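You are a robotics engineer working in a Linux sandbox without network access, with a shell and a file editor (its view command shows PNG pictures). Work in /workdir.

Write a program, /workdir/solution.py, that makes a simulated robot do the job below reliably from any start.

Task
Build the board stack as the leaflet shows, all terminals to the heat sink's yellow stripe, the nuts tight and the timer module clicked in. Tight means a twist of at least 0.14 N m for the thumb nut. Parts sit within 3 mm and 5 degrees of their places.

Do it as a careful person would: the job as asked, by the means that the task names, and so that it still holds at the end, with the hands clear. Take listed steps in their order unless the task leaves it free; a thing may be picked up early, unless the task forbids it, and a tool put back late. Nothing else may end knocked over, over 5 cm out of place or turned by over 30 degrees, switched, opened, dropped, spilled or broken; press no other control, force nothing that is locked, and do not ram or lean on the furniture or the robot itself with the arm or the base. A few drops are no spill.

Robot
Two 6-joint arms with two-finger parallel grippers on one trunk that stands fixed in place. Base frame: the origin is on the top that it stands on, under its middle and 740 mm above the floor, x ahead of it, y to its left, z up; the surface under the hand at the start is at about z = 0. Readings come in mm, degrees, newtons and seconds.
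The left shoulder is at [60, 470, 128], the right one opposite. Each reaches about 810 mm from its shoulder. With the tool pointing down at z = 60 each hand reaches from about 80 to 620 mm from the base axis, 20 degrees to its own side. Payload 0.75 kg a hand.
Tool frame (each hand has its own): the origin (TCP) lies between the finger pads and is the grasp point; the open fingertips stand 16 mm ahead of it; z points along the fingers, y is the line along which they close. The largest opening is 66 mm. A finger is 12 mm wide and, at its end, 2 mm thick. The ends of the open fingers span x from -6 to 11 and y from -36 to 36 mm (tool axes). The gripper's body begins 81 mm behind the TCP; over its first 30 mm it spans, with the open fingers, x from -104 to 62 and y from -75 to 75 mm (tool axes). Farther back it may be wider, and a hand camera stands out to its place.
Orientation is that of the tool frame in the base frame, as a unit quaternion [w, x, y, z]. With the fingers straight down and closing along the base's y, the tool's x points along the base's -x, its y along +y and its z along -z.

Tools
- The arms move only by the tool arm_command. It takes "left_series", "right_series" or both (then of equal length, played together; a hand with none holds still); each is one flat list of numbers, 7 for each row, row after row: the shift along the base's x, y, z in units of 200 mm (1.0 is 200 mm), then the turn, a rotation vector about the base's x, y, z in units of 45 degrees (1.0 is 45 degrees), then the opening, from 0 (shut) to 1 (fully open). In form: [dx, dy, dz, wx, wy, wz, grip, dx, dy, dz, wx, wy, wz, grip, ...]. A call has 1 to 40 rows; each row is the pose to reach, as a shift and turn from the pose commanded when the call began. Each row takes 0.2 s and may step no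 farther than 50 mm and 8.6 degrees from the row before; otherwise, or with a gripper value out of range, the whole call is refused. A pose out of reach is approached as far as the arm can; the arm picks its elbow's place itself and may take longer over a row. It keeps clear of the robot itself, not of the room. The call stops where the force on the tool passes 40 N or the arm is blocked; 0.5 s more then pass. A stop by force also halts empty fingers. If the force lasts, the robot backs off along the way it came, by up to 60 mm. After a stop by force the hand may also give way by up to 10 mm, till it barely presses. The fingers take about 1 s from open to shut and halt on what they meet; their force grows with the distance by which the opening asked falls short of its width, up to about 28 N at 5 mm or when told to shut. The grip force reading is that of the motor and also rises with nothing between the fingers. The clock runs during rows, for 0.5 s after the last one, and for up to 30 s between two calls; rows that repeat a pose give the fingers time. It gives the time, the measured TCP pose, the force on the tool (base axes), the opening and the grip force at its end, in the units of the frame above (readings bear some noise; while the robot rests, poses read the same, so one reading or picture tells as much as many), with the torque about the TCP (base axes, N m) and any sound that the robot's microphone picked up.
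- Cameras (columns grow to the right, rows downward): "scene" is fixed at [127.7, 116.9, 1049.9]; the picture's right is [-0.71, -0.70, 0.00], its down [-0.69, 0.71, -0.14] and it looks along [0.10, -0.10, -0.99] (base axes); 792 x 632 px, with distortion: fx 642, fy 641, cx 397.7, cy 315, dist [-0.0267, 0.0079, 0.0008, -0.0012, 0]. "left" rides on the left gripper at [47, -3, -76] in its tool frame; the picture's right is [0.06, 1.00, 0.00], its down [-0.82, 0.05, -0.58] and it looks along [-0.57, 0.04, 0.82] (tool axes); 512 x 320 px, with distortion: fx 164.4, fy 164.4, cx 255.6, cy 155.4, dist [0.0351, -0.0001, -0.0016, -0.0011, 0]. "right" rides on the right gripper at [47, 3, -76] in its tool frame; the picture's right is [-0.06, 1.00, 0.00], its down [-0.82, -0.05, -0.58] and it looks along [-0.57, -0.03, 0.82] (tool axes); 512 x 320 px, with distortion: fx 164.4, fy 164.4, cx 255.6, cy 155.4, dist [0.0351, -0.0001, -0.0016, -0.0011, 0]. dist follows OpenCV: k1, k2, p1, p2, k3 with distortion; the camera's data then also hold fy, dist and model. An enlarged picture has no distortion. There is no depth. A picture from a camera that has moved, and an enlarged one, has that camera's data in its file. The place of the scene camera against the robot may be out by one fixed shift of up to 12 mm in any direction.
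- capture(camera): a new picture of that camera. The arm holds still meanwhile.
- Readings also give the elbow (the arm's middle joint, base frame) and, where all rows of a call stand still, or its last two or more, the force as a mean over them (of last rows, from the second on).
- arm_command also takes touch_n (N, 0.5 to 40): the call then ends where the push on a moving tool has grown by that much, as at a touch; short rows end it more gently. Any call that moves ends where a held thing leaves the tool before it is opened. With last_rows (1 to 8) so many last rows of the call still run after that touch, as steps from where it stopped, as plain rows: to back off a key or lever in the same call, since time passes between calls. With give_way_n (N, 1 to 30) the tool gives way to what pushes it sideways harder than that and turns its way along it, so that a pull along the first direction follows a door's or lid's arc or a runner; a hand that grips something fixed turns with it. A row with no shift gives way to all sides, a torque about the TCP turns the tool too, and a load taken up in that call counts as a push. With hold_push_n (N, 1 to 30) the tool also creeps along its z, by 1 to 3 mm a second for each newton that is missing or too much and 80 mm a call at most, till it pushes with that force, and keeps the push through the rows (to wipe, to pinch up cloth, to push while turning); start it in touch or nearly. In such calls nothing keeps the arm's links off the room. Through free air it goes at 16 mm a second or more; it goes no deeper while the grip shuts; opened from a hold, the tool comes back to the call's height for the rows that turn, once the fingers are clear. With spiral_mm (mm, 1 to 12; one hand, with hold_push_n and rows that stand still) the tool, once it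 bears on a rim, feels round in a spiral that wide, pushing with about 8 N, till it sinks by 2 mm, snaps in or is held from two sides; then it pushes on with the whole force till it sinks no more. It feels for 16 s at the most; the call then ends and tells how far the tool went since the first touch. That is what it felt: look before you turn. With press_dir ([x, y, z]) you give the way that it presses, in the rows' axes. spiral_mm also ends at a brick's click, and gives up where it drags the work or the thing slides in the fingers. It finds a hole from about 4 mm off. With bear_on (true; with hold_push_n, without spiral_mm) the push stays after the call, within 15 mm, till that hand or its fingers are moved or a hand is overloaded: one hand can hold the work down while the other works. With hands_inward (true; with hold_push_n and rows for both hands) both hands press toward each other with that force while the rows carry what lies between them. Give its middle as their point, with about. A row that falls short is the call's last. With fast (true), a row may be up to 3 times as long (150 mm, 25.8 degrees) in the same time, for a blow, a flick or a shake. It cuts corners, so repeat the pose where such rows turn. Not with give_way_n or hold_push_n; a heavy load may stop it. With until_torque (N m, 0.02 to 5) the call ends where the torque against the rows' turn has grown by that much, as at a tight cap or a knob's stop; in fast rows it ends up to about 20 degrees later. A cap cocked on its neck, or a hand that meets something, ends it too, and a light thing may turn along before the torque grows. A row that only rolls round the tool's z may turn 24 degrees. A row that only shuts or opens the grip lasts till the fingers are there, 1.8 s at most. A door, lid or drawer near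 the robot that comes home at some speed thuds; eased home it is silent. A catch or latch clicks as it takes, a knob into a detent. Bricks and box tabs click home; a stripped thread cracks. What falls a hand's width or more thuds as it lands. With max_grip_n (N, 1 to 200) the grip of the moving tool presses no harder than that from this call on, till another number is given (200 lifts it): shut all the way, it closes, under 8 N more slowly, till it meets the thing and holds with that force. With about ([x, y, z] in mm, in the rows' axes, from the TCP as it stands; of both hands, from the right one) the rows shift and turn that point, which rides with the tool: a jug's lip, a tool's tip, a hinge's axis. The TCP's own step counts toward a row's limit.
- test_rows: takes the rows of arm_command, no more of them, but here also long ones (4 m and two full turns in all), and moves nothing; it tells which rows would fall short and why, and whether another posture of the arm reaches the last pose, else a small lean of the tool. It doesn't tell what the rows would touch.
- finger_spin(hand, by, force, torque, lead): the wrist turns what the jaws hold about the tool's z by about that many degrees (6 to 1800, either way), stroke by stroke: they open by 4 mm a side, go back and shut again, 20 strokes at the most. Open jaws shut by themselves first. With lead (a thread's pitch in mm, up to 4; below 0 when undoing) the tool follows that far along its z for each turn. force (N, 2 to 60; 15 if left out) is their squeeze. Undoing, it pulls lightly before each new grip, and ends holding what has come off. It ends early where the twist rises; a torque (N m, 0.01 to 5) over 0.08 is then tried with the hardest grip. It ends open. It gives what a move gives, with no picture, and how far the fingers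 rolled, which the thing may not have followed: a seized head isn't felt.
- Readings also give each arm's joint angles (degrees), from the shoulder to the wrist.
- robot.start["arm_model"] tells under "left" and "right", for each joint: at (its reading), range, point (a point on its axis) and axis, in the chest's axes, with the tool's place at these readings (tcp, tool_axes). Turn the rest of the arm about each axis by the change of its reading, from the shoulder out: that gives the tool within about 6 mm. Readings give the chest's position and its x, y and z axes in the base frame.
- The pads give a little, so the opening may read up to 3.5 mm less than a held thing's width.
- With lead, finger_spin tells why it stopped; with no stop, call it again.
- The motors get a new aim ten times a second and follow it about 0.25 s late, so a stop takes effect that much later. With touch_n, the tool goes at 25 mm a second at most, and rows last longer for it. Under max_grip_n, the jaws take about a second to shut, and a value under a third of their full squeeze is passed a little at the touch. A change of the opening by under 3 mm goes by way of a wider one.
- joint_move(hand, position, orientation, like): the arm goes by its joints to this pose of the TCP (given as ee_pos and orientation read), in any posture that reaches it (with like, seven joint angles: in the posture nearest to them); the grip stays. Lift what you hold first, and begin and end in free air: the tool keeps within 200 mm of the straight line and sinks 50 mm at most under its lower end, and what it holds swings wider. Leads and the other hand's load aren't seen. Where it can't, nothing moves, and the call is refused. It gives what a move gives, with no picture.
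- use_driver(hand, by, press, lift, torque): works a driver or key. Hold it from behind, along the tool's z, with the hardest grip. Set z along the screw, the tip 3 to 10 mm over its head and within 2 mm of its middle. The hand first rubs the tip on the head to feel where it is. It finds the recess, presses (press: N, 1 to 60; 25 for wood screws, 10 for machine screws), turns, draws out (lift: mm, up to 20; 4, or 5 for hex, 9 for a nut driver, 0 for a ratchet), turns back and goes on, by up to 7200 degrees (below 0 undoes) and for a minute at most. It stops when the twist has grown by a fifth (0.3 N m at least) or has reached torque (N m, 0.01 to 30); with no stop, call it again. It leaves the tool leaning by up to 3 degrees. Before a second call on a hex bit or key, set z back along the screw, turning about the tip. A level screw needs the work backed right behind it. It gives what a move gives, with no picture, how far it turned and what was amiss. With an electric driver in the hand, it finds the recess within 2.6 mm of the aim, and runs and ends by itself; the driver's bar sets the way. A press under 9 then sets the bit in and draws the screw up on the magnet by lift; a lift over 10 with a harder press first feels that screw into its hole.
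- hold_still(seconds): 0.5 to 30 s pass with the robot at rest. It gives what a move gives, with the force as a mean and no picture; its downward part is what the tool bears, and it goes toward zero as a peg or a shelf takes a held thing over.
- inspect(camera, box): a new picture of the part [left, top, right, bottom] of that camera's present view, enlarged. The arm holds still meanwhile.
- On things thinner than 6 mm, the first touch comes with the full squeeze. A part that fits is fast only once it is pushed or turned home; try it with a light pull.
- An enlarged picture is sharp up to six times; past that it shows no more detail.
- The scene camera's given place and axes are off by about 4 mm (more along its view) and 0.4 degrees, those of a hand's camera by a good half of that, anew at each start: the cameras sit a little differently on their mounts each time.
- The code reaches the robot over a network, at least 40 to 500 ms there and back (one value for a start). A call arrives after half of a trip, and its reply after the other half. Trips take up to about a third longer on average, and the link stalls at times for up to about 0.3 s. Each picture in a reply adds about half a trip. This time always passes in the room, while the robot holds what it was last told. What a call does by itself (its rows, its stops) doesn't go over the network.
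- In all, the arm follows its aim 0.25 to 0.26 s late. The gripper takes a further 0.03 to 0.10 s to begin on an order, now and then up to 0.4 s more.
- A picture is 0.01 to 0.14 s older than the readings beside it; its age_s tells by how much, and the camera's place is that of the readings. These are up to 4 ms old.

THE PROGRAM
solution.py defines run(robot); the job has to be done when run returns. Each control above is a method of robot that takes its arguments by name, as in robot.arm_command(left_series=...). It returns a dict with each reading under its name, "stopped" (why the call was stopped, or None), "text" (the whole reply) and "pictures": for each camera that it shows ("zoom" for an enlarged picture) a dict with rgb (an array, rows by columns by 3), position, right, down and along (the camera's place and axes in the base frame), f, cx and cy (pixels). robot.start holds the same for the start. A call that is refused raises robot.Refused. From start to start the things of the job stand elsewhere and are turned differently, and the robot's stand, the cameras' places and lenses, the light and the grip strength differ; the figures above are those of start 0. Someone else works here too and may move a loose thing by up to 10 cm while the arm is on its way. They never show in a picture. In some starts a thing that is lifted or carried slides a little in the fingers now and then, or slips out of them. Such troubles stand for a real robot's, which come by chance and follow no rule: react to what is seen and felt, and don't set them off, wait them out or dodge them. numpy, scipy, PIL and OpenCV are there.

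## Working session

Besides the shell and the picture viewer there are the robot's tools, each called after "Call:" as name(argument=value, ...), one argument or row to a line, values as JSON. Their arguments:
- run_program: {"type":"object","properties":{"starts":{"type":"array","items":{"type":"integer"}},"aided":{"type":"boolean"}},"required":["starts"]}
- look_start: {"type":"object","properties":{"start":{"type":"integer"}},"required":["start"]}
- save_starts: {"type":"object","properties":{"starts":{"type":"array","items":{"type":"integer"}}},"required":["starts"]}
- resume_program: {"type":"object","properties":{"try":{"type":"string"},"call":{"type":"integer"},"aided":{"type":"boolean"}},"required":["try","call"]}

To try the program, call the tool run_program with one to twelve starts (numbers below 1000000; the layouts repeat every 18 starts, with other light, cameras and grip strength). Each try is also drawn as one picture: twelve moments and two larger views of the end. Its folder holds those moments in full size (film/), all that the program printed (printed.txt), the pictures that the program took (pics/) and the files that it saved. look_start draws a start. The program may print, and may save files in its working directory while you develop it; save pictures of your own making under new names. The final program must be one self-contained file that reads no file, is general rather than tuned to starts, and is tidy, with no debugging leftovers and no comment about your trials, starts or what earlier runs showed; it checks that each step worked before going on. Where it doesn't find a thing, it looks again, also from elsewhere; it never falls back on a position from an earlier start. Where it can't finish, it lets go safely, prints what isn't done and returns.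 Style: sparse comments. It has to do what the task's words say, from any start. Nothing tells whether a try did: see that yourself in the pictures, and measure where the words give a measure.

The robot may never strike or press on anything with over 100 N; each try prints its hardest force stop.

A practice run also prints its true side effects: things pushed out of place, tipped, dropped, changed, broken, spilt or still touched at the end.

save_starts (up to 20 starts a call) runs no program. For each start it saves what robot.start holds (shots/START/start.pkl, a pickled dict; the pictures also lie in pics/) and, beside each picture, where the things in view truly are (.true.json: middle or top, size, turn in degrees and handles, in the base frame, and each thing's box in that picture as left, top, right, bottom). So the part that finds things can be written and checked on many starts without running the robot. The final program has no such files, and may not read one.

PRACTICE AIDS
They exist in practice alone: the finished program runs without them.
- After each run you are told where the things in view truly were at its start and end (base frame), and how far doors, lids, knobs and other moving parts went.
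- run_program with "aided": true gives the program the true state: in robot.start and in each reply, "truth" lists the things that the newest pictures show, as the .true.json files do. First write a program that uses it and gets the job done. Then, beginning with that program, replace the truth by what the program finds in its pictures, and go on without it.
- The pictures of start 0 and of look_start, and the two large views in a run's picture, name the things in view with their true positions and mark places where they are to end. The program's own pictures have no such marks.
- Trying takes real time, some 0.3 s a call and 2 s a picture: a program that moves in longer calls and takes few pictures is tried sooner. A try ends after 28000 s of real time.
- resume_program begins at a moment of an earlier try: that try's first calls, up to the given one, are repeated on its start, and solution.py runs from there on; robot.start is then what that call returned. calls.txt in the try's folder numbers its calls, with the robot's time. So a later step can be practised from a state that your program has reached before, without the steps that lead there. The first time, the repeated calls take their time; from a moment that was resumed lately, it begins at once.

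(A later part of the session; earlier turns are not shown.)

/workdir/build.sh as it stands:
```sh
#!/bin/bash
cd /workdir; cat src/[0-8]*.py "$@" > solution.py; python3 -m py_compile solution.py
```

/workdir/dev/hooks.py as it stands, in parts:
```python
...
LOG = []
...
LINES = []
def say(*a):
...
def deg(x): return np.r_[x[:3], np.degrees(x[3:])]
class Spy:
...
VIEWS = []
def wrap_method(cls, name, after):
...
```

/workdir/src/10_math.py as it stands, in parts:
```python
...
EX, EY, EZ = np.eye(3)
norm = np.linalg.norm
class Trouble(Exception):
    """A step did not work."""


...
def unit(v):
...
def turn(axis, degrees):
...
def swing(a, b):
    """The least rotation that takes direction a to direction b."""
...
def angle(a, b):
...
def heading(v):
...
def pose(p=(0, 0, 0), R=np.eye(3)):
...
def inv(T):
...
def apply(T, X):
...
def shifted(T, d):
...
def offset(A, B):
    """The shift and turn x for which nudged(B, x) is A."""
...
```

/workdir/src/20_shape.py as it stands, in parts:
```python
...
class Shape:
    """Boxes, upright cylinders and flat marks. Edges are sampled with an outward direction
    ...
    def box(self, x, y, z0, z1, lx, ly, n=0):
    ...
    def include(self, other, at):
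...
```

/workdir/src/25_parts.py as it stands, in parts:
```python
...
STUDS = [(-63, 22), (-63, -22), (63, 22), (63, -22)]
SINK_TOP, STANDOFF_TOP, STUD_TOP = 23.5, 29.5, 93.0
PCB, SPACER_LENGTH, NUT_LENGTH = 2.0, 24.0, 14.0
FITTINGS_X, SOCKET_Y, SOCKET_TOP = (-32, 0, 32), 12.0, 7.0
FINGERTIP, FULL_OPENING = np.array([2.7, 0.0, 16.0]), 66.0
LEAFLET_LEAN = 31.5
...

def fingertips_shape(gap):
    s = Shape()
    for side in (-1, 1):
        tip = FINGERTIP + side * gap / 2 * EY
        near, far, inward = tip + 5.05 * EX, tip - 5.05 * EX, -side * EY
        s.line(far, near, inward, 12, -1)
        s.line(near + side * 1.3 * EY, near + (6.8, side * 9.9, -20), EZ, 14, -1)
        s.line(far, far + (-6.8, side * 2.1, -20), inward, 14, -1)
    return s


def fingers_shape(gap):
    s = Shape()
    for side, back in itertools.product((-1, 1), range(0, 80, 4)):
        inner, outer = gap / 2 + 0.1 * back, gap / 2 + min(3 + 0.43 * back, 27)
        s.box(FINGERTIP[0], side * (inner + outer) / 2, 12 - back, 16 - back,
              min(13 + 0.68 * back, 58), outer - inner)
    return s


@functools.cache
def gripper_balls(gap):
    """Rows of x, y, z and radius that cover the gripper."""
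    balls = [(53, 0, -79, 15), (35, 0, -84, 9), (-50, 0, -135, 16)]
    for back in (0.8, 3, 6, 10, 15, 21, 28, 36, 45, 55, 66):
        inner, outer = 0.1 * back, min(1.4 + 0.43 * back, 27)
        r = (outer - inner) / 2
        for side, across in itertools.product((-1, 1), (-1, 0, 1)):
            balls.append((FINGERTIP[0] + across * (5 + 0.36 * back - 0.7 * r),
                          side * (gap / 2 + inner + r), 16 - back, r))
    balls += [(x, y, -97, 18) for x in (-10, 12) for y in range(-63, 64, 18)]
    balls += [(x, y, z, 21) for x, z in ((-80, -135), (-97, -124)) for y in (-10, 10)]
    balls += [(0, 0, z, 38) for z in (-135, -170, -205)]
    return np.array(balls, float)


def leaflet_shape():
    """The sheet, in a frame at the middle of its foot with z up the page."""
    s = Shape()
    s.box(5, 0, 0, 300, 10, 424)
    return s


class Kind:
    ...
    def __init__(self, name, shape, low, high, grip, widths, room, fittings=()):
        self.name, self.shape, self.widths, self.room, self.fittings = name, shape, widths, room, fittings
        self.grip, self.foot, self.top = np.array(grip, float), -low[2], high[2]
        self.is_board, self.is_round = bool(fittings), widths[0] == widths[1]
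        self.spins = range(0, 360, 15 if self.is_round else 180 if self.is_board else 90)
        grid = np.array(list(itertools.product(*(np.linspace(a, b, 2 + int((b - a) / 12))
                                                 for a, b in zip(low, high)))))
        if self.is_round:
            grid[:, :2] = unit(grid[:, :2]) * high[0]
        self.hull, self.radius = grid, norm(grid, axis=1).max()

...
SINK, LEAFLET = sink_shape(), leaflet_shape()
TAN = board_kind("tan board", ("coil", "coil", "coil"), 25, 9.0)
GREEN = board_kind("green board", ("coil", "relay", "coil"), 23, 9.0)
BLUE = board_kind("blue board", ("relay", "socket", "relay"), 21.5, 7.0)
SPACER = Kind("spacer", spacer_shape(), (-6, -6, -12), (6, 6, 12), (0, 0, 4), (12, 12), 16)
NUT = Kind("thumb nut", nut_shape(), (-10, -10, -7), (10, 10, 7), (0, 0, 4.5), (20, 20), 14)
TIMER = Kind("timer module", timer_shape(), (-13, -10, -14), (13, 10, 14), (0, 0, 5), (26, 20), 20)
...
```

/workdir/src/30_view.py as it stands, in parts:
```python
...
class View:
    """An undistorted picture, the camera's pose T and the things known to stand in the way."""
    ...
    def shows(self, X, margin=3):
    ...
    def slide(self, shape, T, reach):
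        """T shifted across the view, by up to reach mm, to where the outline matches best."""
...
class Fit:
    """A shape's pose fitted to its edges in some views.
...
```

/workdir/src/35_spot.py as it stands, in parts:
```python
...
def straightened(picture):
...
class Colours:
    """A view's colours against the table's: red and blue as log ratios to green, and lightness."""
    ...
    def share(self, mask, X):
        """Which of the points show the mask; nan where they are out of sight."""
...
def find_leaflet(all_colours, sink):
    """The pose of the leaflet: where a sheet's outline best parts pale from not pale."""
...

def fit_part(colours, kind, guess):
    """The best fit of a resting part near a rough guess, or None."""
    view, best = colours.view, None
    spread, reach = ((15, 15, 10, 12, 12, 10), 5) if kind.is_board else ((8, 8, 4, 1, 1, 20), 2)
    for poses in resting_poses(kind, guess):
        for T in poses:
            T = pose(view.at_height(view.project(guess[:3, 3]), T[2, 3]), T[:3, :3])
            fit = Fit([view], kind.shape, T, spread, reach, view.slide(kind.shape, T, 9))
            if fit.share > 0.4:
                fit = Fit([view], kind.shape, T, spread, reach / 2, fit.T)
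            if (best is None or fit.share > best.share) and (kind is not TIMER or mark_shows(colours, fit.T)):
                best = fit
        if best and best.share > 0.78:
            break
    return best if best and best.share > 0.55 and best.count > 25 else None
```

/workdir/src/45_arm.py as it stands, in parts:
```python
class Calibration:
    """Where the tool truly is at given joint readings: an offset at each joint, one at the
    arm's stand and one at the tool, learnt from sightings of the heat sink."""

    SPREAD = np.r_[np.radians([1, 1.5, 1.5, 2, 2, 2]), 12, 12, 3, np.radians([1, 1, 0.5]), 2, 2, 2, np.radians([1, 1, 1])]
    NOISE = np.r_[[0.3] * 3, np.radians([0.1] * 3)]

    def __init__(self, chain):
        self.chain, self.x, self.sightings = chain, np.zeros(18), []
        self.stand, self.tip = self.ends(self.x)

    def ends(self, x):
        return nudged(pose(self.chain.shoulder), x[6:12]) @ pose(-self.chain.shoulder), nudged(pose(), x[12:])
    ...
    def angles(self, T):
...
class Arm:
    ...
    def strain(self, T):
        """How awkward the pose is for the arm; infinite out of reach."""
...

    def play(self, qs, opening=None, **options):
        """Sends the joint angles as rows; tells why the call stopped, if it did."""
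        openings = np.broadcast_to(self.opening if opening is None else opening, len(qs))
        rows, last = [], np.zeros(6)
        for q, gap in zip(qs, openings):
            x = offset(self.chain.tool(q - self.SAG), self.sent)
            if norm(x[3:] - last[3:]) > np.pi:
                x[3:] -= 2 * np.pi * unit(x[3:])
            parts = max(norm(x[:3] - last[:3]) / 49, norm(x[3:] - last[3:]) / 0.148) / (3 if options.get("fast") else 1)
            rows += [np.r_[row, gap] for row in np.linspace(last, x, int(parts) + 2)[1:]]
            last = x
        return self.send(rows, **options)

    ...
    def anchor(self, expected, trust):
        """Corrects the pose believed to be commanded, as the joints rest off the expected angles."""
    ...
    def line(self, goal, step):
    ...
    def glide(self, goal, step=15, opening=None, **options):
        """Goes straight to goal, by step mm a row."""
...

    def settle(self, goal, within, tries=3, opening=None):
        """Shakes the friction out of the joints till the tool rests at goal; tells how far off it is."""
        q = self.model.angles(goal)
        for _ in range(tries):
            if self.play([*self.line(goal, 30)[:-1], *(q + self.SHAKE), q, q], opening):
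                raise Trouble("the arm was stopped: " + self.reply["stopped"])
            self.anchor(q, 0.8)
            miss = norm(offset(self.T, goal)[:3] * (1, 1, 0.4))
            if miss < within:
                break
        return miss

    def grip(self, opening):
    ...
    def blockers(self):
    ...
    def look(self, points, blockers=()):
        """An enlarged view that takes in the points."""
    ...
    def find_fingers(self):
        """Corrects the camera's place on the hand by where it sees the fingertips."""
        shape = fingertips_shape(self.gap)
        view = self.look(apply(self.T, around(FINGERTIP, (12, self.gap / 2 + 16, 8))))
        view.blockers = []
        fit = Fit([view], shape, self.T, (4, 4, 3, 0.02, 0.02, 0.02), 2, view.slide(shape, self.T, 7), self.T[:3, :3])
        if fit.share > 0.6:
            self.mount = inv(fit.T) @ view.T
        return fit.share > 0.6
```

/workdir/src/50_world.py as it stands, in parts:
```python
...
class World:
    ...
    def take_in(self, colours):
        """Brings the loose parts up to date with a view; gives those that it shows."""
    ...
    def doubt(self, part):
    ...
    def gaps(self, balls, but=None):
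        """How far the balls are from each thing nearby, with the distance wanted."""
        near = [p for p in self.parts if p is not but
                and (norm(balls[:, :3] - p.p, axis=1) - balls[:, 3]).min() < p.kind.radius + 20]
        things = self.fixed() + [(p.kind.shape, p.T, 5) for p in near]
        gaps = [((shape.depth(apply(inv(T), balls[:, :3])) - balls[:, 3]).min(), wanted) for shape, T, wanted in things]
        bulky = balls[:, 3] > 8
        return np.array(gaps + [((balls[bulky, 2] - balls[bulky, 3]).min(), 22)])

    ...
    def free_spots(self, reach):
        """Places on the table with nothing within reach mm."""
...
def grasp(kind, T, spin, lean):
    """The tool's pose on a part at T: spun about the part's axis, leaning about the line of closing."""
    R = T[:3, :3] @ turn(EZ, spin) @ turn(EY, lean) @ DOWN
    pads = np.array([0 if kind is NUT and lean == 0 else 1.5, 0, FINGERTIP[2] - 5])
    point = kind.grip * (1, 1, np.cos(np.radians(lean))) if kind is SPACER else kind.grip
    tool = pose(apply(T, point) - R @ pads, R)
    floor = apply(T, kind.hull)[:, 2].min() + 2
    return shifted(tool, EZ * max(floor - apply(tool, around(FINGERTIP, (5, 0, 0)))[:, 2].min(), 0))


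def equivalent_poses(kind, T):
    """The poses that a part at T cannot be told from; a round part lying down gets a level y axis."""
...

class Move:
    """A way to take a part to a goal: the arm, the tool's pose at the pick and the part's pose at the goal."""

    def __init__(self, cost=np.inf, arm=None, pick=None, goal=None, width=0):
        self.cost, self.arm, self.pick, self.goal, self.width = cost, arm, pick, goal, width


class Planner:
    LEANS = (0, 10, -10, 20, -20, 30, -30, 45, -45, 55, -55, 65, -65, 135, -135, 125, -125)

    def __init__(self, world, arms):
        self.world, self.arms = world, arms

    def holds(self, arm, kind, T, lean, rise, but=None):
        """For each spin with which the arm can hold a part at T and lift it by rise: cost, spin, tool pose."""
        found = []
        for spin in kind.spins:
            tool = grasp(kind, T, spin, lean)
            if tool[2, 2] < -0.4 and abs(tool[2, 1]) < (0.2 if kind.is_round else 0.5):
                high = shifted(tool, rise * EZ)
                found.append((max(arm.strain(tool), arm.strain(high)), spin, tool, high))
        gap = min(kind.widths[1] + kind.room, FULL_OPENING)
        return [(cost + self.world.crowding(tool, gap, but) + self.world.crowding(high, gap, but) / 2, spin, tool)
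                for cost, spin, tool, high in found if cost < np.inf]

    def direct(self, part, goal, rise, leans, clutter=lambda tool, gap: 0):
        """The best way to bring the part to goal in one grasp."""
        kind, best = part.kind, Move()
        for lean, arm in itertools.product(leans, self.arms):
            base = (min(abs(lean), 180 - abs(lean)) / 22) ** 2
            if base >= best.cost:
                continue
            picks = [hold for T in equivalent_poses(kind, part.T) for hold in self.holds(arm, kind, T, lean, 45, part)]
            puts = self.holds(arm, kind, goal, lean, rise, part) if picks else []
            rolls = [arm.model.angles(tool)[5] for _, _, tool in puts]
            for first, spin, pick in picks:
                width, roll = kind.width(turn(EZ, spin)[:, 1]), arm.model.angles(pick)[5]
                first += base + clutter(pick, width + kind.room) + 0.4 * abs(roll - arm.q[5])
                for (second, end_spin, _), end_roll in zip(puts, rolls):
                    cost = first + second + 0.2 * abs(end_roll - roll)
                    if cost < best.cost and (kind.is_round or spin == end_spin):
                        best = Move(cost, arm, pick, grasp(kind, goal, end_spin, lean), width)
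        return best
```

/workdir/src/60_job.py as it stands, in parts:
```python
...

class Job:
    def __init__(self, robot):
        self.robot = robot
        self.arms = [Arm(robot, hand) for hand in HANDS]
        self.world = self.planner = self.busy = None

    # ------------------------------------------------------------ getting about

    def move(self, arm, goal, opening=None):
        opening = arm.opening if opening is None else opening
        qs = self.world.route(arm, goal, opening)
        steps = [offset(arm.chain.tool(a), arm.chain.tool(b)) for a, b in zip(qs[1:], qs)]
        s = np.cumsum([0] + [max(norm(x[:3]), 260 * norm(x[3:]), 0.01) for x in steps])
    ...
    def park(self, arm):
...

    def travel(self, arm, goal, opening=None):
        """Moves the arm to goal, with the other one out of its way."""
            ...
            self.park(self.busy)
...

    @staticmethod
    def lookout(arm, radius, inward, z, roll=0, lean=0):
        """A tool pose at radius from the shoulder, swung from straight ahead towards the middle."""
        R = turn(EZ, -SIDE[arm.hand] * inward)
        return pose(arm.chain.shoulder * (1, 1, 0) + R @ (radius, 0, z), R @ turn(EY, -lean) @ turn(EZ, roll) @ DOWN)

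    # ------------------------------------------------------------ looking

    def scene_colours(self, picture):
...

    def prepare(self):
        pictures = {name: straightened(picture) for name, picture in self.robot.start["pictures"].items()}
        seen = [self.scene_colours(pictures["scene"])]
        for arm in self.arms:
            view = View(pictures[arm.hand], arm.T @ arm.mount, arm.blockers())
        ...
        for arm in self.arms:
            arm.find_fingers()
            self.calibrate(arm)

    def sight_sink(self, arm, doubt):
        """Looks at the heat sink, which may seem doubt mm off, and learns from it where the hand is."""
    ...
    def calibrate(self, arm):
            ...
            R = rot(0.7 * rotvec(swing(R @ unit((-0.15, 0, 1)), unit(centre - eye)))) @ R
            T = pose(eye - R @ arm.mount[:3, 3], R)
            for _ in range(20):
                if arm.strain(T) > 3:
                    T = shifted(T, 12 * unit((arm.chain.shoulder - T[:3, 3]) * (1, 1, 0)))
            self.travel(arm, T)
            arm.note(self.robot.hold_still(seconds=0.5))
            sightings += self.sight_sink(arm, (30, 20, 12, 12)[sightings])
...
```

```bash
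cd /workdir; python3 - <<'E'
p='/workdir/src/25_parts.py';s=open(p).read()
a=s.index('def fingertips_shape');b=s.index('def leaflet_shape')
s=s[:a]+'''def fingertips_shape(gap):
    s = Shape()
    for side in (-1, 1):
        tip = FINGERTIP + side * (gap / 2 - 0.13) * EY
        near, far, inward = tip + 4.86 * EX, tip - 4.86 * EX, -side * EY
        s.line(far, near, inward, 12, -1)
        s.line(near + side * 2.23 * EY, near + (3.9, side * 11.26, -20), EZ, 14, -1)
        s.line(far, far + (-7.16, side * 1.98, -20), inward, 14, -1)
    return s


def finger_section(back):
    """A finger's middle and half width in x, and its inner and outer face, so far back from its tip."""
    return FINGERTIP[0] - 0.08 * back, min(4.9 + 0.28 * back, 24), 0.1 * back, min(2.1 + 0.45 * back, 27)


def fingers_shape(gap):
    s = Shape()
    for side, back in itertools.product((-1, 1), (*range(0, 24, 2), *range(24, 80, 4))):
        deep = 2 if back < 24 else 4
        x, half, inner, outer = finger_section(back + deep / 2)
        s.box(x, side * (gap + inner + outer) / 2, 16 - back - deep, 16 - back, 2 * half + 1, outer - inner)
    s.box(0, 0, -110, -70, 60, 150)
    return s


@functools.cache
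def gripper_balls(gap):
    """Rows of x, y, z and radius that cover the gripper."""
    balls = [(53, 0, -79, 15), (35, 0, -84, 9), (-50, 0, -135, 16)]
    for back in (1.2, 3.5, 6.5, 10, 15, 21, 28, 36, 45, 55, 66):
        x, half, inner, outer = finger_section(back)
        r = (outer - inner) / 2
        for side, across in itertools.product((-1, 1), (-1, 0, 1)):
            balls.append((x + across * (half - 0.7 * r), side * (gap / 2 + inner + r), 16 - back, r))
    balls += [(x, y, -97, 18) for x in (-10, 12) for y in range(-63, 64, 18)]
    balls += [(x, y, z, 21) for x, z in ((-80, -135), (-97, -124)) for y in (-10, 10)]
    balls += [(0, 0, z, 38) for z in (-135, -170, -205)]
    return np.array(balls, float)


'''+s[b:]
s=s.replace('np.array([2.7, 0.0, 16.0])','np.array([3.5, 0.0, 16.0])').replace("(0, 0, 4.5), (20, 20)","(0, 0, 4), (20, 20)")
open(p,'w').write(s)
p='/workdir/src/45_arm.py';s=open(p).read()
s=s.replace("np.radians([1, 1.5, 1.5, 2, 2, 2]), 12, 12, 3, np.radians([1, 1, 0.5]), 2, 2, 2, np.radians([1, 1, 1])]","np.radians([1, 0.5, 0.5, 3, 3, 2]), 14, 14, 3, np.radians([0.5] * 3), 1, 1, 2, np.radians([0.5] * 3)]")
a=s.index("        fit = Fit([view], shape, self.T, (4, 4, 3")
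s=s[:a]+'''        starts = [view.slide(shape, shifted(self.T, d * view.T[:3, 2]), 7) for d in (0, -4, 4, -8, 8, -12, 12)]
        fit = max((Fit([view], shape, self.T, (8, 8, 8, 0.02, 0.02, 0.02), 2, T) for T in starts), key=lambda f: f.share)
        if fit.share > 0.65:
            self.mount = inv(fit.T) @ view.T
        return fit.share > 0.65


'''
open(p,'w').write(s)
p='/workdir/src/50_world.py';s=open(p).read()
s=s.replace("else 1.5, 0, FINGERTIP[2] - 5]","else 2.5, 0, FINGERTIP[2] - 5]").replace("bulky = balls[:, 3] > 8","bulky = balls[:, 3] > 12");open(p,'w').write(s)

p='/workdir/src/60_job.py';s=open(p).read()
s=s.replace('''        self.world = self.planner = self.busy = None
''','''        self.world = self.planner = self.busy = None
        self.searches = itertools.cycle(itertools.product(self.LOOKOUTS, self.arms))
''').replace('''class Job:
''','''class Job:
    LOOKOUTS = ((330, 50, 330, 0, 10), (270, 95, 320, 0, 5), (300, 15, 330, 0, 15), (440, 62, 260, 0, 20),
                (400, 35, 260, 0, 20), (370, 80, 230, 0, 15))

''')
s=s.replace('''            arm.find_fingers()
            self.calibrate(arm)
''','''            if not arm.find_fingers():
                self.park(arm)
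                arm.find_fingers()
            self.calibrate(arm)
        self.park(self.busy)
        self.busy = None
        seen = [self.scene_view()] + [Colours(View(pictures[arm.hand], T @ arm.mount, [(fingers_shape(FULL_OPENING), T, 1)]), arm.table)
                                      for arm, T in ((a, a.model.tool(q)) for a, q in zip(self.arms, first))]
        self.world.leaflet = find_leaflet(seen, sink)
        self.world.take_in(seen[0])

    def scene_view(self):
        """The scene camera's view, lined up with the heat sink."""
        colours, world = self.scene_colours(straightened(self.robot.capture(camera="scene")["pictures"]["scene"])), self.world
        view = colours.view
        fit = Fit([view], SINK, world.sink, (8, 8, 8, 0.3, 0.3, 0.3), 4, view.slide(SINK, world.sink, 16))
        if fit.share > 0.5:
            view.T = shifted(view.T, world.sink[:3, 3] - fit.T[:3, 3])
        return colours

    def look_round(self, arm, p, reach):
        """Looks at the table within reach of p; gives the view's colours and the parts that it shows."""
        fixed = [(shape, T, 0.5) for shape, T, _ in self.world.fixed()[:2]]
        ring = [p + turn(EZ, a) @ (reach, 0, 0) for a in range(0, 360, 30)]
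        colours = Colours(arm.look(ring, fixed), arm.table)
        return colours, self.world.take_in(colours)

    def search(self):
        """Looks over the table from the next lookout."""
        place, arm = next(self.searches)
        self.travel(arm, self.lookout(arm, *place), FULL_OPENING)
        eye = (arm.T @ arm.mount)[:3, 3]
        for across in (-0.6, 0.6, 0):
            ray = arm.T[:3, :3] @ (-0.2, across, 1)
            self.look_round(arm, eye - ray * eye[2] / ray[2], 0.42 * eye[2])

    def examine(self, arm, part, reach):
        """Fits the part's pose; where it has gone, gives the part of its kind that turned up nearby."""
        world, kind = self.world, part.kind
        colours, shown = self.look_round(arm, part.p, kind.radius + reach)
        fit = refit(colours.view, kind, part.T, 3) if part.fitted else None
        if not fit or fit.share < 0.75:
            fit = max(filter(None, (fit, fit_part(colours, kind, part.T))), key=lambda f: f.share, default=None)
        if fit and fit.share > (0.55 if part in shown else 0.7):
            part.T, part.fitted = fit.T, True
            world.parts = [p for p in world.parts if p is part or p.fitted
                           or kind.shape.depth(apply(inv(part.T), [p.p]))[0] > 5]
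            return colours
        world.parts.remove(part)
        world.mistakes.append((kind, part.p))
        if part not in shown:
            self.move(arm, self.raised(arm, part.p[2] + 150 - arm.T[2, 3]), FULL_OPENING)
            self.look_round(arm, part.p, 130)
        raise Trouble(f"the {kind.name} was not where it was expected")
''')
s=s.replace('''        seen = [self.scene_colours(pictures["scene"])]
''','''        seen, first = [self.scene_colours(pictures["scene"])], [arm.q for arm in self.arms]
''')
s=s.replace('''            T = pose(eye - R @ arm.mount[:3, 3], R)
            for _ in range(20):
                if arm.strain(T) > 3:
                    T = shifted(T, 12 * unit((arm.chain.shoulder - T[:3, 3]) * (1, 1, 0)))
            self.travel(arm, T)
''','''            self.travel(arm, arm.within_reach(pose(eye - R @ arm.mount[:3, 3], R)))
''')
s=s.replace('''    @staticmethod
    def lookout''','''    @staticmethod
    def raised(arm, by):
        return arm.within_reach(shifted(arm.T, by * EZ))

    @staticmethod
    def lookout''')
s+='''@@    # ------------------------------------------------------------ picking up

    def choose(self, kind, goal):
        """The loose part of this kind that is handiest for the goal."""
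        def cost(part):
            far = [[max(norm((p - arm.chain.shoulder)[:2]) - 470, 0) / 45 for p in (part.p, goal[:3, 3])]
                   for arm in self.arms]
            return self.world.doubt(part) + min(np.square(far).sum(1).min(), 14) + 6 * (part.T[2, 2] < 0.8)

        for _ in range(2 * len(self.LOOKOUTS)):
            if any(p.kind is kind and self.world.doubt(p) - 8 * p.failures < 20 for p in self.world.parts):
                break
            self.search()
        parts = [p for p in self.world.parts if p.kind is kind]
        if not parts:
            raise Lost(f"no {kind.name} was found")
        return min(parts, key=cost)

    def plan(self, part, goal, colours=None):
        def clutter(tool, gap):
            if not colours:
                return 0
            tips = [(FINGERTIP[0] + x, side * (gap / 2 + y), FINGERTIP[2]) for x in (-6, 0, 6) for y in (-2, 3) for side in (-1, 1)]
            X = apply(tool, tips)
            return np.nansum(colours.share(colours.dark, X) * np.clip((17 - X[:, 2]) / 8, 0, 1)) / 3

        return self.planner.best(part, goal, clutter)

    def pick_up(self, part, goal):
        """Takes the part with a hold that suits its goal, or else a stop on the way there."""
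        kind, move = part.kind, self.plan(part, goal)
        for _ in range(3):
            arm = move.arm
            self.travel(arm, arm.within_reach(shifted(move.pick, (75 if kind.is_board else 55) * unit(EZ - move.pick[:3, 2]))), FULL_OPENING)
            colours = self.examine(arm, part, 38)
            move = self.plan(part, goal, colours)
            if move.arm is arm:
                break
        if move.cost > 90:
            raise Trouble(f"the {kind.name} cannot be reached")
        opening, T = min(move.width + kind.room, FULL_OPENING), part.T
        way = T[:3, 2] if kind.is_board else EZ
        self.travel(move.arm, shifted(move.pick, 30 * way), opening)
        arm = move.arm
        self.examine(arm, part, 12)
        if norm(part.p - T[:3, 3]) > 8 or abs(part.T[:3, 2] @ T[:3, 2]) < 0.97:
            raise Trouble(f"the {kind.name} has moved")
        pick = shifted(move.pick, part.p - T[:3, 3]) if kind.is_round else part.T @ inv(T) @ move.pick
        arm.settle(shifted(pick, 20 * way), 2.5)
        arm.descend(pick)
        if norm(offset(arm.T, pick)[:3]) > 4:
            raise Trouble(f"the fingers did not get round the {kind.name}")
        arm.grip(0)
        if abs(arm.gap + 1 - move.width) > 4:
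            raise Trouble(f"the fingers missed the {kind.name}")
        self.world.parts.remove(part)
        part.T = inv(arm.T) @ part.T
        part.T[1, 3] -= apply(part.T, kind.grip)[1]
        arm.held = part
        arm.glide(self.raised(arm, 45))
        return move

    def check_hold(self, arm, doubt=3):
        """Measures how the part sits in the fingers."""
        part, kind = arm.held, arm.held.kind
        if arm.gap < min(kind.widths) - 5:
            arm.held = None
            raise Trouble(f"the {kind.name} slipped out of the fingers")
        view = arm.look(apply(arm.T @ part.T, kind.hull * (1 + 5 / kind.radius)))
        view.blockers = view.blockers[:1]
        fit = refit(view, kind, arm.T @ part.T, doubt)
        if fit.share < 0.55:
            raise Trouble(f"the {kind.name} does not sit right in the fingers")
        part.T = inv(arm.T) @ fit.T

    def let_go(self, arm, room=12, lift=30):
        arm.grip(min(arm.gap + room, FULL_OPENING))
        arm.held = None
        arm.glide(shifted(arm.T, lift * EZ), 20)

    def set_down(self, arm, tool):
        """Stands the held part on the table, to take it anew."""
        part = arm.held
        self.travel(arm, arm.within_reach(shifted(tool, 30 * EZ)))
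        self.check_hold(arm)
        R = tool[:3, :3] @ part.T[:3, :3]
        if part.kind.is_round and abs(R[2, 2]) < 0.7:
            R = swing(R[:, 2], unit(R[:, 2] * (1, 1, 0))) @ R
        else:
            up = R[:, np.abs(R[2]).argmax()]
            R = swing(up * np.sign(up[2]), EZ) @ R
        rest = pose((*(tool @ part.T)[:2, 3], -(part.kind.hull @ R[2]).min()), R)
        arm.settle(shifted(rest, 12 * EZ) @ inv(part.T), 4)
        arm.glide(shifted(rest, -3 * EZ) @ inv(part.T), 4)
        part.T = arm.T @ part.T
        self.let_go(arm, 14, 35)
        self.world.parts.append(part)

    # ------------------------------------------------------------ building

    def thread_on(self, arm, tool, goal):
        """Brings the held part over its studs and feeds it on; gives the tool's pose with the part at goal."""
        part, kind = arm.held, arm.held.kind
        entry = STUD_TOP + kind.foot - goal[2, 3]
        self.travel(arm, arm.within_reach(shifted(tool, (entry + 30) * EZ)))
        self.check_hold(arm)
        if kind.is_round:
            R = tool[:3, :3] @ part.T[:3, :3]
            goal = pose(goal[:3, 3], swing(R[:, 2] * np.sign(R[2, 2]), EZ) @ R)
        tool = goal @ inv(part.T)
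        depth = 6 if kind is NUT else 12
        for _ in range(4):
            arm.settle(shifted(tool, (entry + 8) * EZ), 0.7)
            arm.glide(shifted(tool, (entry - depth) * EZ), 4)
            if kind is NUT or (arm.T @ part.T)[2, 3] < goal[2, 3] + entry - 4:
                return tool
        raise Trouble(f"the {kind.name} would not go on")

    def stack_up(self, arm, tool, goal):
        kind = arm.held.kind
        tool = self.thread_on(arm, tool, goal)
        arm.glide(shifted(tool, -2 * EZ), 10)
        self.let_go(arm, 12, STUD_TOP + 36 - arm.T[2, 3])
        self.confirm(arm, kind, goal)

    def confirm(self, arm, kind, goal):
        world = self.world
        view = arm.look(apply(goal, kind.hull * (1 + 10 / kind.radius)), [(SINK, world.sink, 0), (world.stack, world.sink, -0.5)])
        fit = refit(view, kind, goal, 2)
        if fit.share < 0.5 or norm(fit.T[:3, 3] - goal[:3, 3]) > 3:
            raise Trouble(f"the {kind.name} is not in its place")

    def install(self, kind, at):
        """Gets a part of this kind to its place in the stack."""
        world = self.world
        goal, troubles = world.sink @ pose(at), 0
        while True:
            part = self.choose(kind, goal)
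            try:
                move = self.pick_up(part, goal)
                if move.stopover:
                    self.set_down(move.arm, move.put)
                    continue
                {NUT: self.screw_on, TIMER: self.plug_in}.get(kind, self.stack_up)(move.arm, move.put, goal)
                world.stack.include(kind.shape, at)
                self.sight_sink(move.arm, 4)
                return
            except Trouble as trouble:
                part.failures += 1
                troubles += 1
                self.recover(trouble)
                if troubles > 3:
                    raise

    def recover(self, trouble):
        arm = self.busy
        if arm.held:
            raise trouble
        arm.grip(min(arm.gap + 14, FULL_OPENING))
        arm.glide(self.raised(arm, 40))

    def screw_on(self, arm, tool, goal):
        self.thread_on(arm, tool, goal)
        raise Lost("nut")

    def plug_in(self, arm, tool, goal):
        raise Lost("timer")


def steps():
    """The leaflet's steps: each part's kind and its place on the heat sink."""
    z = STANDOFF_TOP
    for board, small in ((TAN, SPACER), (GREEN, SPACER), (BLUE, NUT)):
        z += PCB
        yield board, (0, 0, z)
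        for x, y in STUDS:
            yield small, (x, y, z + small.foot)
        z += SPACER_LENGTH * (small is SPACER)
    yield TIMER, (0, SOCKET_Y, z + SOCKET_TOP + 8)


'''
s=s.replace('\n\n\n@@','\n\n')
open(p,'w').write(s)

p='/workdir/src/10_math.py';s=open(p).read()
s=s.replace('''    """A step did not work."""
''','''    """A step did not work; it may at another try."""


class Lost(Exception):
    """The job cannot go on."""
''');open(p,'w').write(s)
p='/workdir/src/35_spot.py';s=open(p).read()
s+='''def refit(view, kind, T, doubt):
    """The fit of a part that should be at T within doubt mm."""
    spread = [doubt] * 3 + [doubt * (1 if kind.is_board else 2)] * 3
    fits = [Fit([view], kind.shape, T, spread, reach, start) for start in (T, view.slide(kind.shape, T, 1.5 * doubt))
            for reach in (0.7, 2)]
    return max(fits, key=lambda f: f.share)


''';open(p,'w').write(s)
p='/workdir/src/45_arm.py';s=open(p).read()
s=s.replace('''    def settle(self''','''    def descend(self, goal):
        """Glides down to goal, and on by what is left of the way."""
        self.glide(goal, 6)
        if 1.2 < self.T[2, 3] - goal[2, 3] < 7:
            self.anchor(self.model.angles(goal), 1)
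            self.glide(goal, 6)

    def settle(self''');open(p,'w').write(s)
p='/workdir/src/50_world.py';s=open(p).read()
a=s.index('class Move:');b=s.index('    def holds')
s=s[:a]+'''class Move:
    """A way to carry a part: the arm and its tool's pose at either end."""

    def __init__(self, cost=np.inf, arm=None, pick=None, put=None, width=0):
        self.cost, self.arm, self.pick, self.put, self.width = cost, arm, pick, put, width
        self.stopover = False


class Planner:
    def __init__(self, world, arms):
        self.world, self.arms = world, arms

'''+s[b:]
a=s.index('    def direct')
s=s[:a]+'''    def direct(self, part, T, goal, clutter=lambda tool, gap: 0):
        """The best way to bring the part from T to goal in one grasp."""
        kind, best = part.kind, Move()
        on_stack = goal[2, 3] > SINK_TOP
        rise = max(STUD_TOP + kind.foot - goal[2, 3], 6) + 8 if on_stack else 20
        tilts = [angle(P[:3, 2], EZ) for P in (T, goal)]
        middle = 45 * round(sum(min(t, 180 - t) if kind is SPACER else t for t in tilts) / 90)
        leans = [middle + d for d in ((0, 10, -10, 20, -20) if middle else (0, 10, 20, 30))]
        if kind is NUT and on_stack:
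            leans = [0]
        for lean, sign, arm in itertools.product(leans, (1, -1), self.arms):
            base = ((lean - middle) / 16) ** 2
            if base + 1 >= best.cost or (lean, sign) == (0, -1):
                continue
            picks = [hold for P in equivalent_poses(kind, T) for hold in self.holds(arm, kind, P, sign * lean, 30, part)]
            puts = self.holds(arm, kind, goal, sign * lean, rise, part) if picks else []
            rolls = [arm.model.angles(tool)[5] for _, _, tool in puts]
            for first, spin, pick in picks:
                width, roll = kind.width(turn(EZ, spin)[:, 1]), arm.model.angles(pick)[5]
                first += base + clutter(pick, width + kind.room) + 0.4 * abs(roll - arm.q[5])
                for (second, end_spin, put), end_roll in zip(puts, rolls):
                    cost = first + second + 0.3 * abs(end_roll - roll)
                    if cost < best.cost and (kind.is_round or spin == end_spin):
                        best = Move(cost, arm, pick, put, width)
        return best

    def stopovers(self, part, goal):
        """Poses on free spots of the table that bring the part nearer to its goal, or more upright."""
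        kind, spots = part.kind, self.world.free_spots(part.kind.radius + 24)
        shoulders = [min((arm.chain.shoulder for arm in self.arms), key=lambda s: norm(s - p)) for p in (part.p, goal[:3, 3])]
        giver, taker = (norm((spots - s)[:, :2], axis=1) for s in shoulders)
        cost = (np.maximum(giver - 480, 0) / 70) ** 2 + (np.maximum(np.abs(taker - 410) - 50, 0) / 40) ** 2
        for shape, T, _ in self.world.fixed():
            cost += (np.maximum(110 - shape.depth(apply(inv(T), spots + 20 * EZ)), 0) / 50) ** 2
        if part.T[2, 2] < -0.7 and kind is not SPACER:
            R, yaws = turn(EY, 90), range(0, 360, 30)
        else:
            R, yaws = np.eye(3), [0] if kind.is_round else range(0, 360, 45)
        for _ in range(3):
            if np.isfinite(cost).any():
                spot = spots[cost.argmin()]
                cost[norm(spots - spot, axis=1) < 70] = np.inf
                yield from (pose(spot - EZ * (kind.hull @ R[2]).min(), turn(EZ, yaw) @ R) for yaw in yaws)

    def best(self, part, goal, clutter):
        best = self.direct(part, part.T, goal, clutter)
        for stop in self.stopovers(part, goal) if best.cost > 16 else ():
            move = self.direct(part, part.T, stop, clutter)
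            if move.cost + 10 < best.cost:
                onward = goal if stop[2, 2] > 0.7 else pose((*stop[:2, 3], part.kind.foot))
                move.cost += 10 + self.direct(part, stop, onward).cost
                move.stopover = True
                best = min(best, move, key=lambda m: m.cost)
        if not best.arm:
            raise Trouble(f"the {part.kind.name} is out of reach")
        return best


'''
open(p,'w').write(s)
p='/workdir/src/25_parts.py';s=open(p).read()
s=s.replace('''        if self.is_round:
            grid[:, :2] = unit(grid[:, :2]) * high[0]
''','''        if self.is_round:
            grid = np.array([turn(EZ, a) @ (high[0], 0, z) for a in range(0, 360, 30) for z in (low[2], high[2])])
''');open(p,'w').write(s)
E
cat >> dev/hooks.py <<'E'
def tr(r):
    return ' '.join(f"{t['name'][:3]}{t['centre']}t{t.get('tilt')}" for t in r.get('truth', []))
def near_truth(p):
    for n, k, r in LOG[::-1][:3]:
        th = r.get('truth') or []
        if th:
            t = min(th, key=lambda t: norm(np.array(t['centre']) - p))
            return f"TRUTH {t['name']} {t['centre']} yaw {t['yaw']} tilt {t.get('tilt')}"
    return ''
def P(T): return f"{T[:3, 3].round(1)} yaw {heading(T[:3, 0]):.1f} tilt {angle(T[:3, 2], EZ):.1f}"
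FITS = []
_refit, _fit_part = refit, fit_part
def refit(view, kind, T, *a, **k):
    f = _refit(view, kind, T, *a, **k)
    FITS.append((getattr(view, 'call', 0), kind.name, f.T, f.share))
    say('  refit', kind.name, f.share, f.count, deg(offset(f.T, T)), near_truth(f.T[:3, 3]))
    return f
def fit_part(c, kind, T, *a, **k):
    f = _fit_part(c, kind, T, *a, **k)
    FITS.append((getattr(c.view, 'call', 0), kind.name, f.T if f else T, f.share if f else 0))
    say('  fit_part', kind.name, *((f.share, f.count, P(f.T)) if f else ('NONE', P(T))), near_truth(T[:3, 3]))
    return f
wrap_method(Job, 'plan', lambda j, m, part, *a: say('  plan', part.kind.name, part.p.round(), m.arm.hand, float(m.cost), 'stopover' * m.stopover, 'leans', int(angle(m.pick[:3, 2], -EZ)), int(angle(m.put[:3, 2], -EZ)), m.put[:3, 3].round()))
wrap_method(Arm, 'grip', lambda a, r, g, *x, **k: say('  grip', float(g), '->', a.gap, a.reply[a.hand + '_gripper_force']))
wrap_method(Job, 'prepare', lambda j, r: say('PREPARED', P(j.world.sink), 'leaflet', P(j.world.leaflet), *[f'{p.kind.name[:3]}{p.p[:2].round()}' for p in j.world.parts]))
wrap_method(Job, 'search', lambda j, r: say('SEARCH', *[f'{p.kind.name[:3]}{p.p[:2].round()}' for p in j.world.parts]))
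_recover = Job.recover
def recover(self, trouble, *a, **k):
    say('TROUBLE', trouble)
    return _recover(self, trouble, *a, **k)
Job.recover = recover
KINDS = {k.name: k for k in (TAN, GREEN, BLUE, SPACER, NUT, TIMER)}
SNAPS = {}
def snapshot(job):
    w = job.world
    return pickle.dumps(dict(arms=[(a.model.x, a.model.sightings, a.mount, a.stated_mount, a.table, a.sent, a.opening, {k: v for k, v in a.lens.items() if k != 'rgb'}, a.chain.__dict__) for a in job.arms], sink=w.sink, leaflet=w.leaflet, bare=np.packbits(w.bare),
        parts=[(p.kind.name, p.T, p.fitted) for p in w.parts], busy=job.busy and job.busy.hand))
_install = Job.install
def install(self, kind, at):
    n = list(steps()).index((kind, at))
    SNAPS[n] = (len(LOG) - 1, snapshot(self))
    say('STEP', n, kind.name, at)
    _install(self, kind, at)
    say('DONE', n, kind.name)
Job.install = install
def finish(job):
    state = dict(arms=[(a.model.x, a.model.sightings, a.mount, a.table) for a in job.arms], sink=job.world and job.world.sink, leaflet=job.world and job.world.leaflet, fits=FITS, snaps=SNAPS)
    pickle.dump((LOG, VIEWS, state), open('log.pkl', 'wb'))
    open('say.txt', 'w').write('\n'.join(LINES) + '\n')
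E
cat > dev/exp1.py <<'E'
def run(robot):
    import traceback
    job = Job(Spy(robot))
    try:
        job.prepare()
        for kind, at in steps():
            job.install(kind, at)
    except Exception as e:
        say(traceback.format_exc()[-900:])
        print(repr(e))
    finally:
        finish(job)
E
./build.sh dev/hooks.py dev/exp1.py
```

```text
(no output)
```

Call:
run_program(
  starts=[1],
  aided=true,
)

```text
start 1: the program ran to its end; ended at 1 s after 1 calls; force stops 0; side effects: none; picture: runs/008_start1/film.png
truly, at the start (base frame, mm): stacking board middle [345.0, 257.0, 21.0], turned -178.0 degrees; stacking board middle [76.0, 220.0, 17.0], turned -79.0 degrees; stacking board middle [205.0, 266.0, 23.0], turned -74.0 degrees; spacer middle [385.0, 94.0, 12.0], turned 170.0 degrees; spacer middle [375.0, -271.0, 12.0], turned -124.0 degrees; spacer middle [300.0, -172.0, 18.0], turned -144.0 degrees; spacer middle [84.0, -272.0, 12.0], turned 125.0 degrees; spacer middle [386.0, -20.0, 12.0], turned -61.0 degrees; spacer middle [348.0, -115.0, 12.0], turned 159.0 degrees; spacer middle [80.0, -20.0, 12.0], turned -71.0 degrees; spacer middle [420.0, -209.0, 12.0], turned -56.0 degrees; thumb nut middle [115.0, -223.0, 7.0], turned 24.0 degrees; thumb nut middle [340.0, -41.0, 7.0], turned -38.0 degrees; thumb nut middle [399.0, -152.0, 7.0], turned 44.0 degrees; thumb nut middle [384.0, -90.0, 7.0], turned 118.0 degrees; timer module middle [141.0, 34.0, 14.0], turned -162.0 degrees
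truly, at the end (base frame, mm): stacking board middle [345.0, 257.0, 21.0], turned -178.0 degrees; stacking board middle [76.0, 220.0, 17.0], turned -79.0 degrees; stacking board middle [205.0, 266.0, 23.0], turned -74.0 degrees; spacer middle [385.0, 94.0, 12.0], turned 170.0 degrees; spacer middle [375.0, -271.0, 12.0], turned -124.0 degrees; spacer middle [300.0, -172.0, 18.0], turned -144.0 degrees; spacer middle [84.0, -272.0, 12.0], turned 125.0 degrees; spacer middle [386.0, -20.0, 12.0], turned -61.0 degrees; spacer middle [348.0, -115.0, 12.0], turned 159.0 degrees; spacer middle [80.0, -20.0, 12.0], turned -71.0 degrees; spacer middle [420.0, -209.0, 12.0], turned -56.0 degrees; thumb nut middle [115.0, -223.0, 7.0], turned 24.0 degrees; thumb nut middle [340.0, -41.0, 7.0], turned -38.0 degrees; thumb nut middle [399.0, -152.0, 7.0], turned 44.0 degrees; thumb nut middle [384.0, -90.0, 7.0], turned 118.0 degrees; timer module middle [141.0, 34.0, 14.0], turned -162.0 degrees
AttributeError("'Arm' object has no attribute 'within_reach'")
```

```bash
cd /workdir; tail -n +20 runs/008*/say.txt | cut -c1-220 | head -90
```

```text
(no output)
```

```bash
cd /workdir; python3 - <<'E'
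p='/workdir/src/45_arm.py';s=open(p).read()
s=s.replace('''    def play(self''','''    def within_reach(self, T):
        """T, drawn towards the shoulder where the arm would be stretched."""
        inward = unit((self.chain.shoulder - T[:3, 3]) * (1, 1, 0))
        for _ in range(60):
            if self.model.angles(T)[2] < np.radians(32):
                T = shifted(T, 4 * inward)
        return T

    def play(self''');open(p,'w').write(s)
E
./build.sh dev/hooks.py dev/exp1.py; python3 -m pyflakes solution.py
```

```text
python3.13: No module named pyflakes
```

Call:
run_program(
  starts=[1],
  aided=true,
)

```text
start 1: the program ran to its end; ended at 131 s after 65 calls; force stops 0; side effects: none; picture: runs/009_start1/film.png
truly, at the start (base frame, mm): stacking board middle [345.0, 257.0, 21.0], turned -178.0 degrees; stacking board middle [76.0, 220.0, 17.0], turned -79.0 degrees; stacking board middle [205.0, 266.0, 23.0], turned -74.0 degrees; spacer middle [385.0, 94.0, 12.0], turned 170.0 degrees; spacer middle [375.0, -271.0, 12.0], turned -124.0 degrees; spacer middle [300.0, -172.0, 18.0], turned -144.0 degrees; spacer middle [84.0, -272.0, 12.0], turned 125.0 degrees; spacer middle [386.0, -20.0, 12.0], turned -61.0 degrees; spacer middle [348.0, -115.0, 12.0], turned 159.0 degrees; spacer middle [80.0, -20.0, 12.0], turned -71.0 degrees; spacer middle [420.0, -209.0, 12.0], turned -56.0 degrees; thumb nut middle [115.0, -223.0, 7.0], turned 24.0 degrees; thumb nut middle [340.0, -41.0, 7.0], turned -38.0 degrees; thumb nut middle [399.0, -152.0, 7.0], turned 44.0 degrees; thumb nut middle [384.0, -90.0, 7.0], turned 118.0 degrees; timer module middle [141.0, 34.0, 14.0], turned -162.0 degrees
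truly, at the end (base frame, mm): stacking board middle [345.0, 267.0, 23.0], turned -179.0 degrees; stacking board middle [76.0, 220.0, 17.0], turned -79.0 degrees; stacking board middle [205.0, 266.0, 23.0], turned -74.0 degrees; spacer middle [385.0, 94.0, 12.0], turned 170.0 degrees; spacer middle [375.0, -271.0, 12.0], turned -124.0 degrees; spacer middle [300.0, -172.0, 18.0], turned -144.0 degrees; spacer middle [84.0, -272.0, 12.0], turned 125.0 degrees; spacer middle [386.0, -20.0, 12.0], turned -61.0 degrees; spacer middle [348.0, -115.0, 12.0], turned 159.0 degrees; spacer middle [80.0, -20.0, 12.0], turned -71.0 degrees; spacer middle [420.0, -209.0, 12.0], turned -56.0 degrees; thumb nut middle [115.0, -223.0, 7.0], turned 24.0 degrees; thumb nut middle [340.0, -41.0, 7.0], turned -38.0 degrees; thumb nut middle [399.0, -152.0, 7.0], turned 44.0 degrees; thumb nut middle [384.0, -90.0, 7.0], turned 118.0 degrees; timer module middle [141.0, 34.0, 14.0], turned -162.0 degrees
Trouble('the fingers did not get round the tan board')
```

```bash
cd /workdir; tail -n +20 runs/009*/say.txt | cut -c1-220 | head -90
```

```text
  38.1 c28 sink 0.94 311 off [ 0.65 -0.61 -0.13 -0.12  0.09 -0.06] res [-0.07 -0.17 -0.28  0.08 -0.02  0.03]
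  40.1 c29   move right [ 305. -418.  210.] [ 0.08 -1.05  3.58  0.49  0.39 -0.22]
  40.1 c30 PREPARED [252.4  35.3   0. ] yaw -89.9 tilt 0.0 leaflet [432.4  23.3   0. ] yaw 0.0 tilt 31.5 tan[348. 260.] gre[ 64. 224.] tim[135.  30.] thu[334. -46.] thu[378. -94.] thu[ 393. -156.] thu[ 110. -227.] spa[37
  40.1 c30 STEP 0 tan board (0, 0, 31.5)
  40.1 c30   plan tan board [348. 260.   9.] left 0.89  leans 0 0 [252.  38.  52.]
  72.0 c31   move left [350. 261. 104.] [ 0.81  0.62 -0.95  0.13 -0.15 -0.15]
  72.0 c32   fit_part tan board 0.89 144 [339.3 253.2  13.2] yaw -178.4 tilt 14.7 TRUTH stacking board [345.0, 257.0, 21.0] yaw -178.0 tilt 15
  72.0 c32   plan tan board [339. 253.  13.] left 0.68  leans 14 0 [252.  38.  52.]
  77.0 c33   move left [341. 241.  62.] [-0.34 -1.39  0.48  0.13  0.02  0.13]
  77.0 c34   refit tan board 0.96 174 [ 0.03  0.89  0.46  0.29 -0.08 -0.11] TRUTH stacking board [345.0, 257.0, 21.0] yaw -178.0 tilt 15
  81.8 c35   settle [ 0.76 -0.67  1.63 -0.16 -0.16 -0.19] elbow 95
  83.2 c36   glide [-1.25  2.35 -2.79  0.35  0.46 -0.02] F [0.8, -1.4, 2.0] gap 65.90
  84.6 c37   grip 0.00 -> 57.10 32.90
  84.6 c37 TROUBLE the fingers missed the tan board
  85.6 c38   grip 66.00 -> 66.00 0.10
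  86.8 c39   glide [-0.77 -0.25  0.92  0.07  0.24  0.39] F [0.9, 1.1, -3.6] gap 66.00
  86.8 c39   plan tan board [339. 254.  14.] left 0.58  leans 15 0 [252.  38.  52.]
  88.0 c40   move left [341. 240. 108.] [-2.4   0.7   1.22 -0.08  0.3   0.21]
  88.0 c41   refit tan board 0.95 211 [-0.28  2.83  1.44  1.39  0.13  0.16] TRUTH stacking board [345.0, 260.0, 22.0] yaw -178.0 tilt 16
  88.0 c41   plan tan board [339. 257.  15.] left 0.59  leans 16 0 [252.  38.  52.]
  92.2 c42   move left [341. 244.  63.] [-3.07  2.78 -5.    0.41  0.21  0.02]
  92.2 c43   refit tan board 0.95 182 [ 0.28  0.74 -1.12  0.21 -0.09 -0.03] TRUTH stacking board [345.0, 260.0, 22.0] yaw -178.0 tilt 16
  96.8 c44   settle [-0.54  0.04  0.9  -0.17 -0.05  0.19] elbow 94
  98.1 c45   glide [-0.17  1.85 -3.32  0.6   0.05 -0.16] F [0.6, -1.0, 2.4] gap 66.00
  99.8 c46   grip 0.00 -> 56.90 32.90
  99.8 c46 TROUBLE the fingers missed the tan board
 100.8 c47   grip 66.00 -> 65.90 0.10
 102.1 c48   glide [ 1.18 -0.88 -0.37 -0.03  0.21 -0.08] F [-0.5, -0.9, -3.3] gap 65.90
 102.1 c48   plan tan board [339. 258.  14.] left 0.58  leans 16 0 [252.  38.  52.]
 103.3 c49   move left [341. 242. 108.] [-0.36 -0.87  0.4  -0.19 -0.08 -0.05]
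 103.3 c50   refit tan board 0.94 199 [-0.49  1.75  1.48  1.22  0.18 -0.27] TRUTH stacking board [345.0, 262.0, 22.0] yaw -179.0 tilt 18
 103.3 c50   plan tan board [339. 259.  15.] left 0.59  leans 17 0 [252.  38.  52.]
 107.5 c51   move left [341. 245.  63.] [ 0.44 -0.84 -3.52  0.48  0.53 -0.13]
 107.5 c52   refit tan board 0.98 177 [ 0.22  0.22 -0.88  0.01 -0.14 -0.14] TRUTH stacking board [345.0, 262.0, 22.0] yaw -179.0 tilt 18
 112.1 c53   settle [ 0.78  0.84 -0.33  0.23  0.22  0.1 ] elbow 94
 113.5 c54   glide [-0.96  0.89 -1.42  0.08 -0.14 -0.33] F [0.3, -1.0, 2.9] gap 65.90
 115.0 c55   grip 0.00 -> 55.70 32.60
 115.0 c55 TROUBLE the fingers missed the tan board
 116.0 c56   grip 66.00 -> 66.00 0.10
 117.1 c57   glide [ 0.97 -0.4   1.81 -0.38 -0.45 -0.31] F [-0.4, -0.6, -2.6] gap 66.00
 117.1 c57   plan tan board [339. 260.  15.] left 0.58  leans 17 0 [252.  38.  52.]
 118.3 c58   move left [341. 243. 108.] [ 0.57 -0.77  1.69 -0.37 -0.38 -0.23]
 118.3 c59   refit tan board 0.51 106 [-0.22  1.49  2.66  1.43  0.93 -0.3 ] TRUTH stacking board [345.0, 267.0, 23.0] yaw -179.0 tilt 0
 118.3 c59   fit_part tan board 0.93 180 [339.1 262.2  15.7] yaw -179.1 tilt 0.2 TRUTH stacking board [345.0, 267.0, 23.0] yaw -179.0 tilt 0
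 118.3 c59   plan tan board [339. 262.  16.] left 0.72  leans 0 0 [252.  38.  52.]
 123.3 c60   move left [341. 263.  66.] [ 0.98  0.59  1.5  -0.04 -0.35  0.19]
 123.3 c61   refit tan board 0.97 184 [-0.07 -0.47 -0.76  0.04  0.02  0.07] TRUTH stacking board [345.0, 267.0, 23.0] yaw -179.0 tilt 0
 127.8 c62   settle [ 0.29 -0.84  0.5   0.12 -0.24  0.05] elbow 104
 129.2 c63   glide [-0.52  1.38 -3.8  -0.08  0.42 -0.2 ] F [0.1, -0.9, 2.3] gap 66.00
 129.2 c63 TROUBLE the fingers did not get round the tan board
 130.0 c64   grip 66.00 -> 66.00 0.00
 131.2 c65   glide [-0.43 -0.12  0.8  -0.33 -0.2   0.11] F [0.3, 0.0, -3.7] gap 66.00
 131.2 c65 Traceback (most recent call last):
  File "solution.py", line 1601, in run
    job.install(kind, at)
    ~~~~~~~~~~~^^^^^^^^^^
  File "solution.py", line 1588, in install
    _install(self, kind, at)
    ~~~~~~~~^^^^^^^^^^^^^^^^
  File "solution.py", line 1458, in install
    move = self.pick_up(part, goal)
  File "solution.py", line 1370, in pick_up
    raise Trouble(f"the fingers did not get round the {kind.name}")
<run_path>.Trouble: the fingers did not get round the tan board
```

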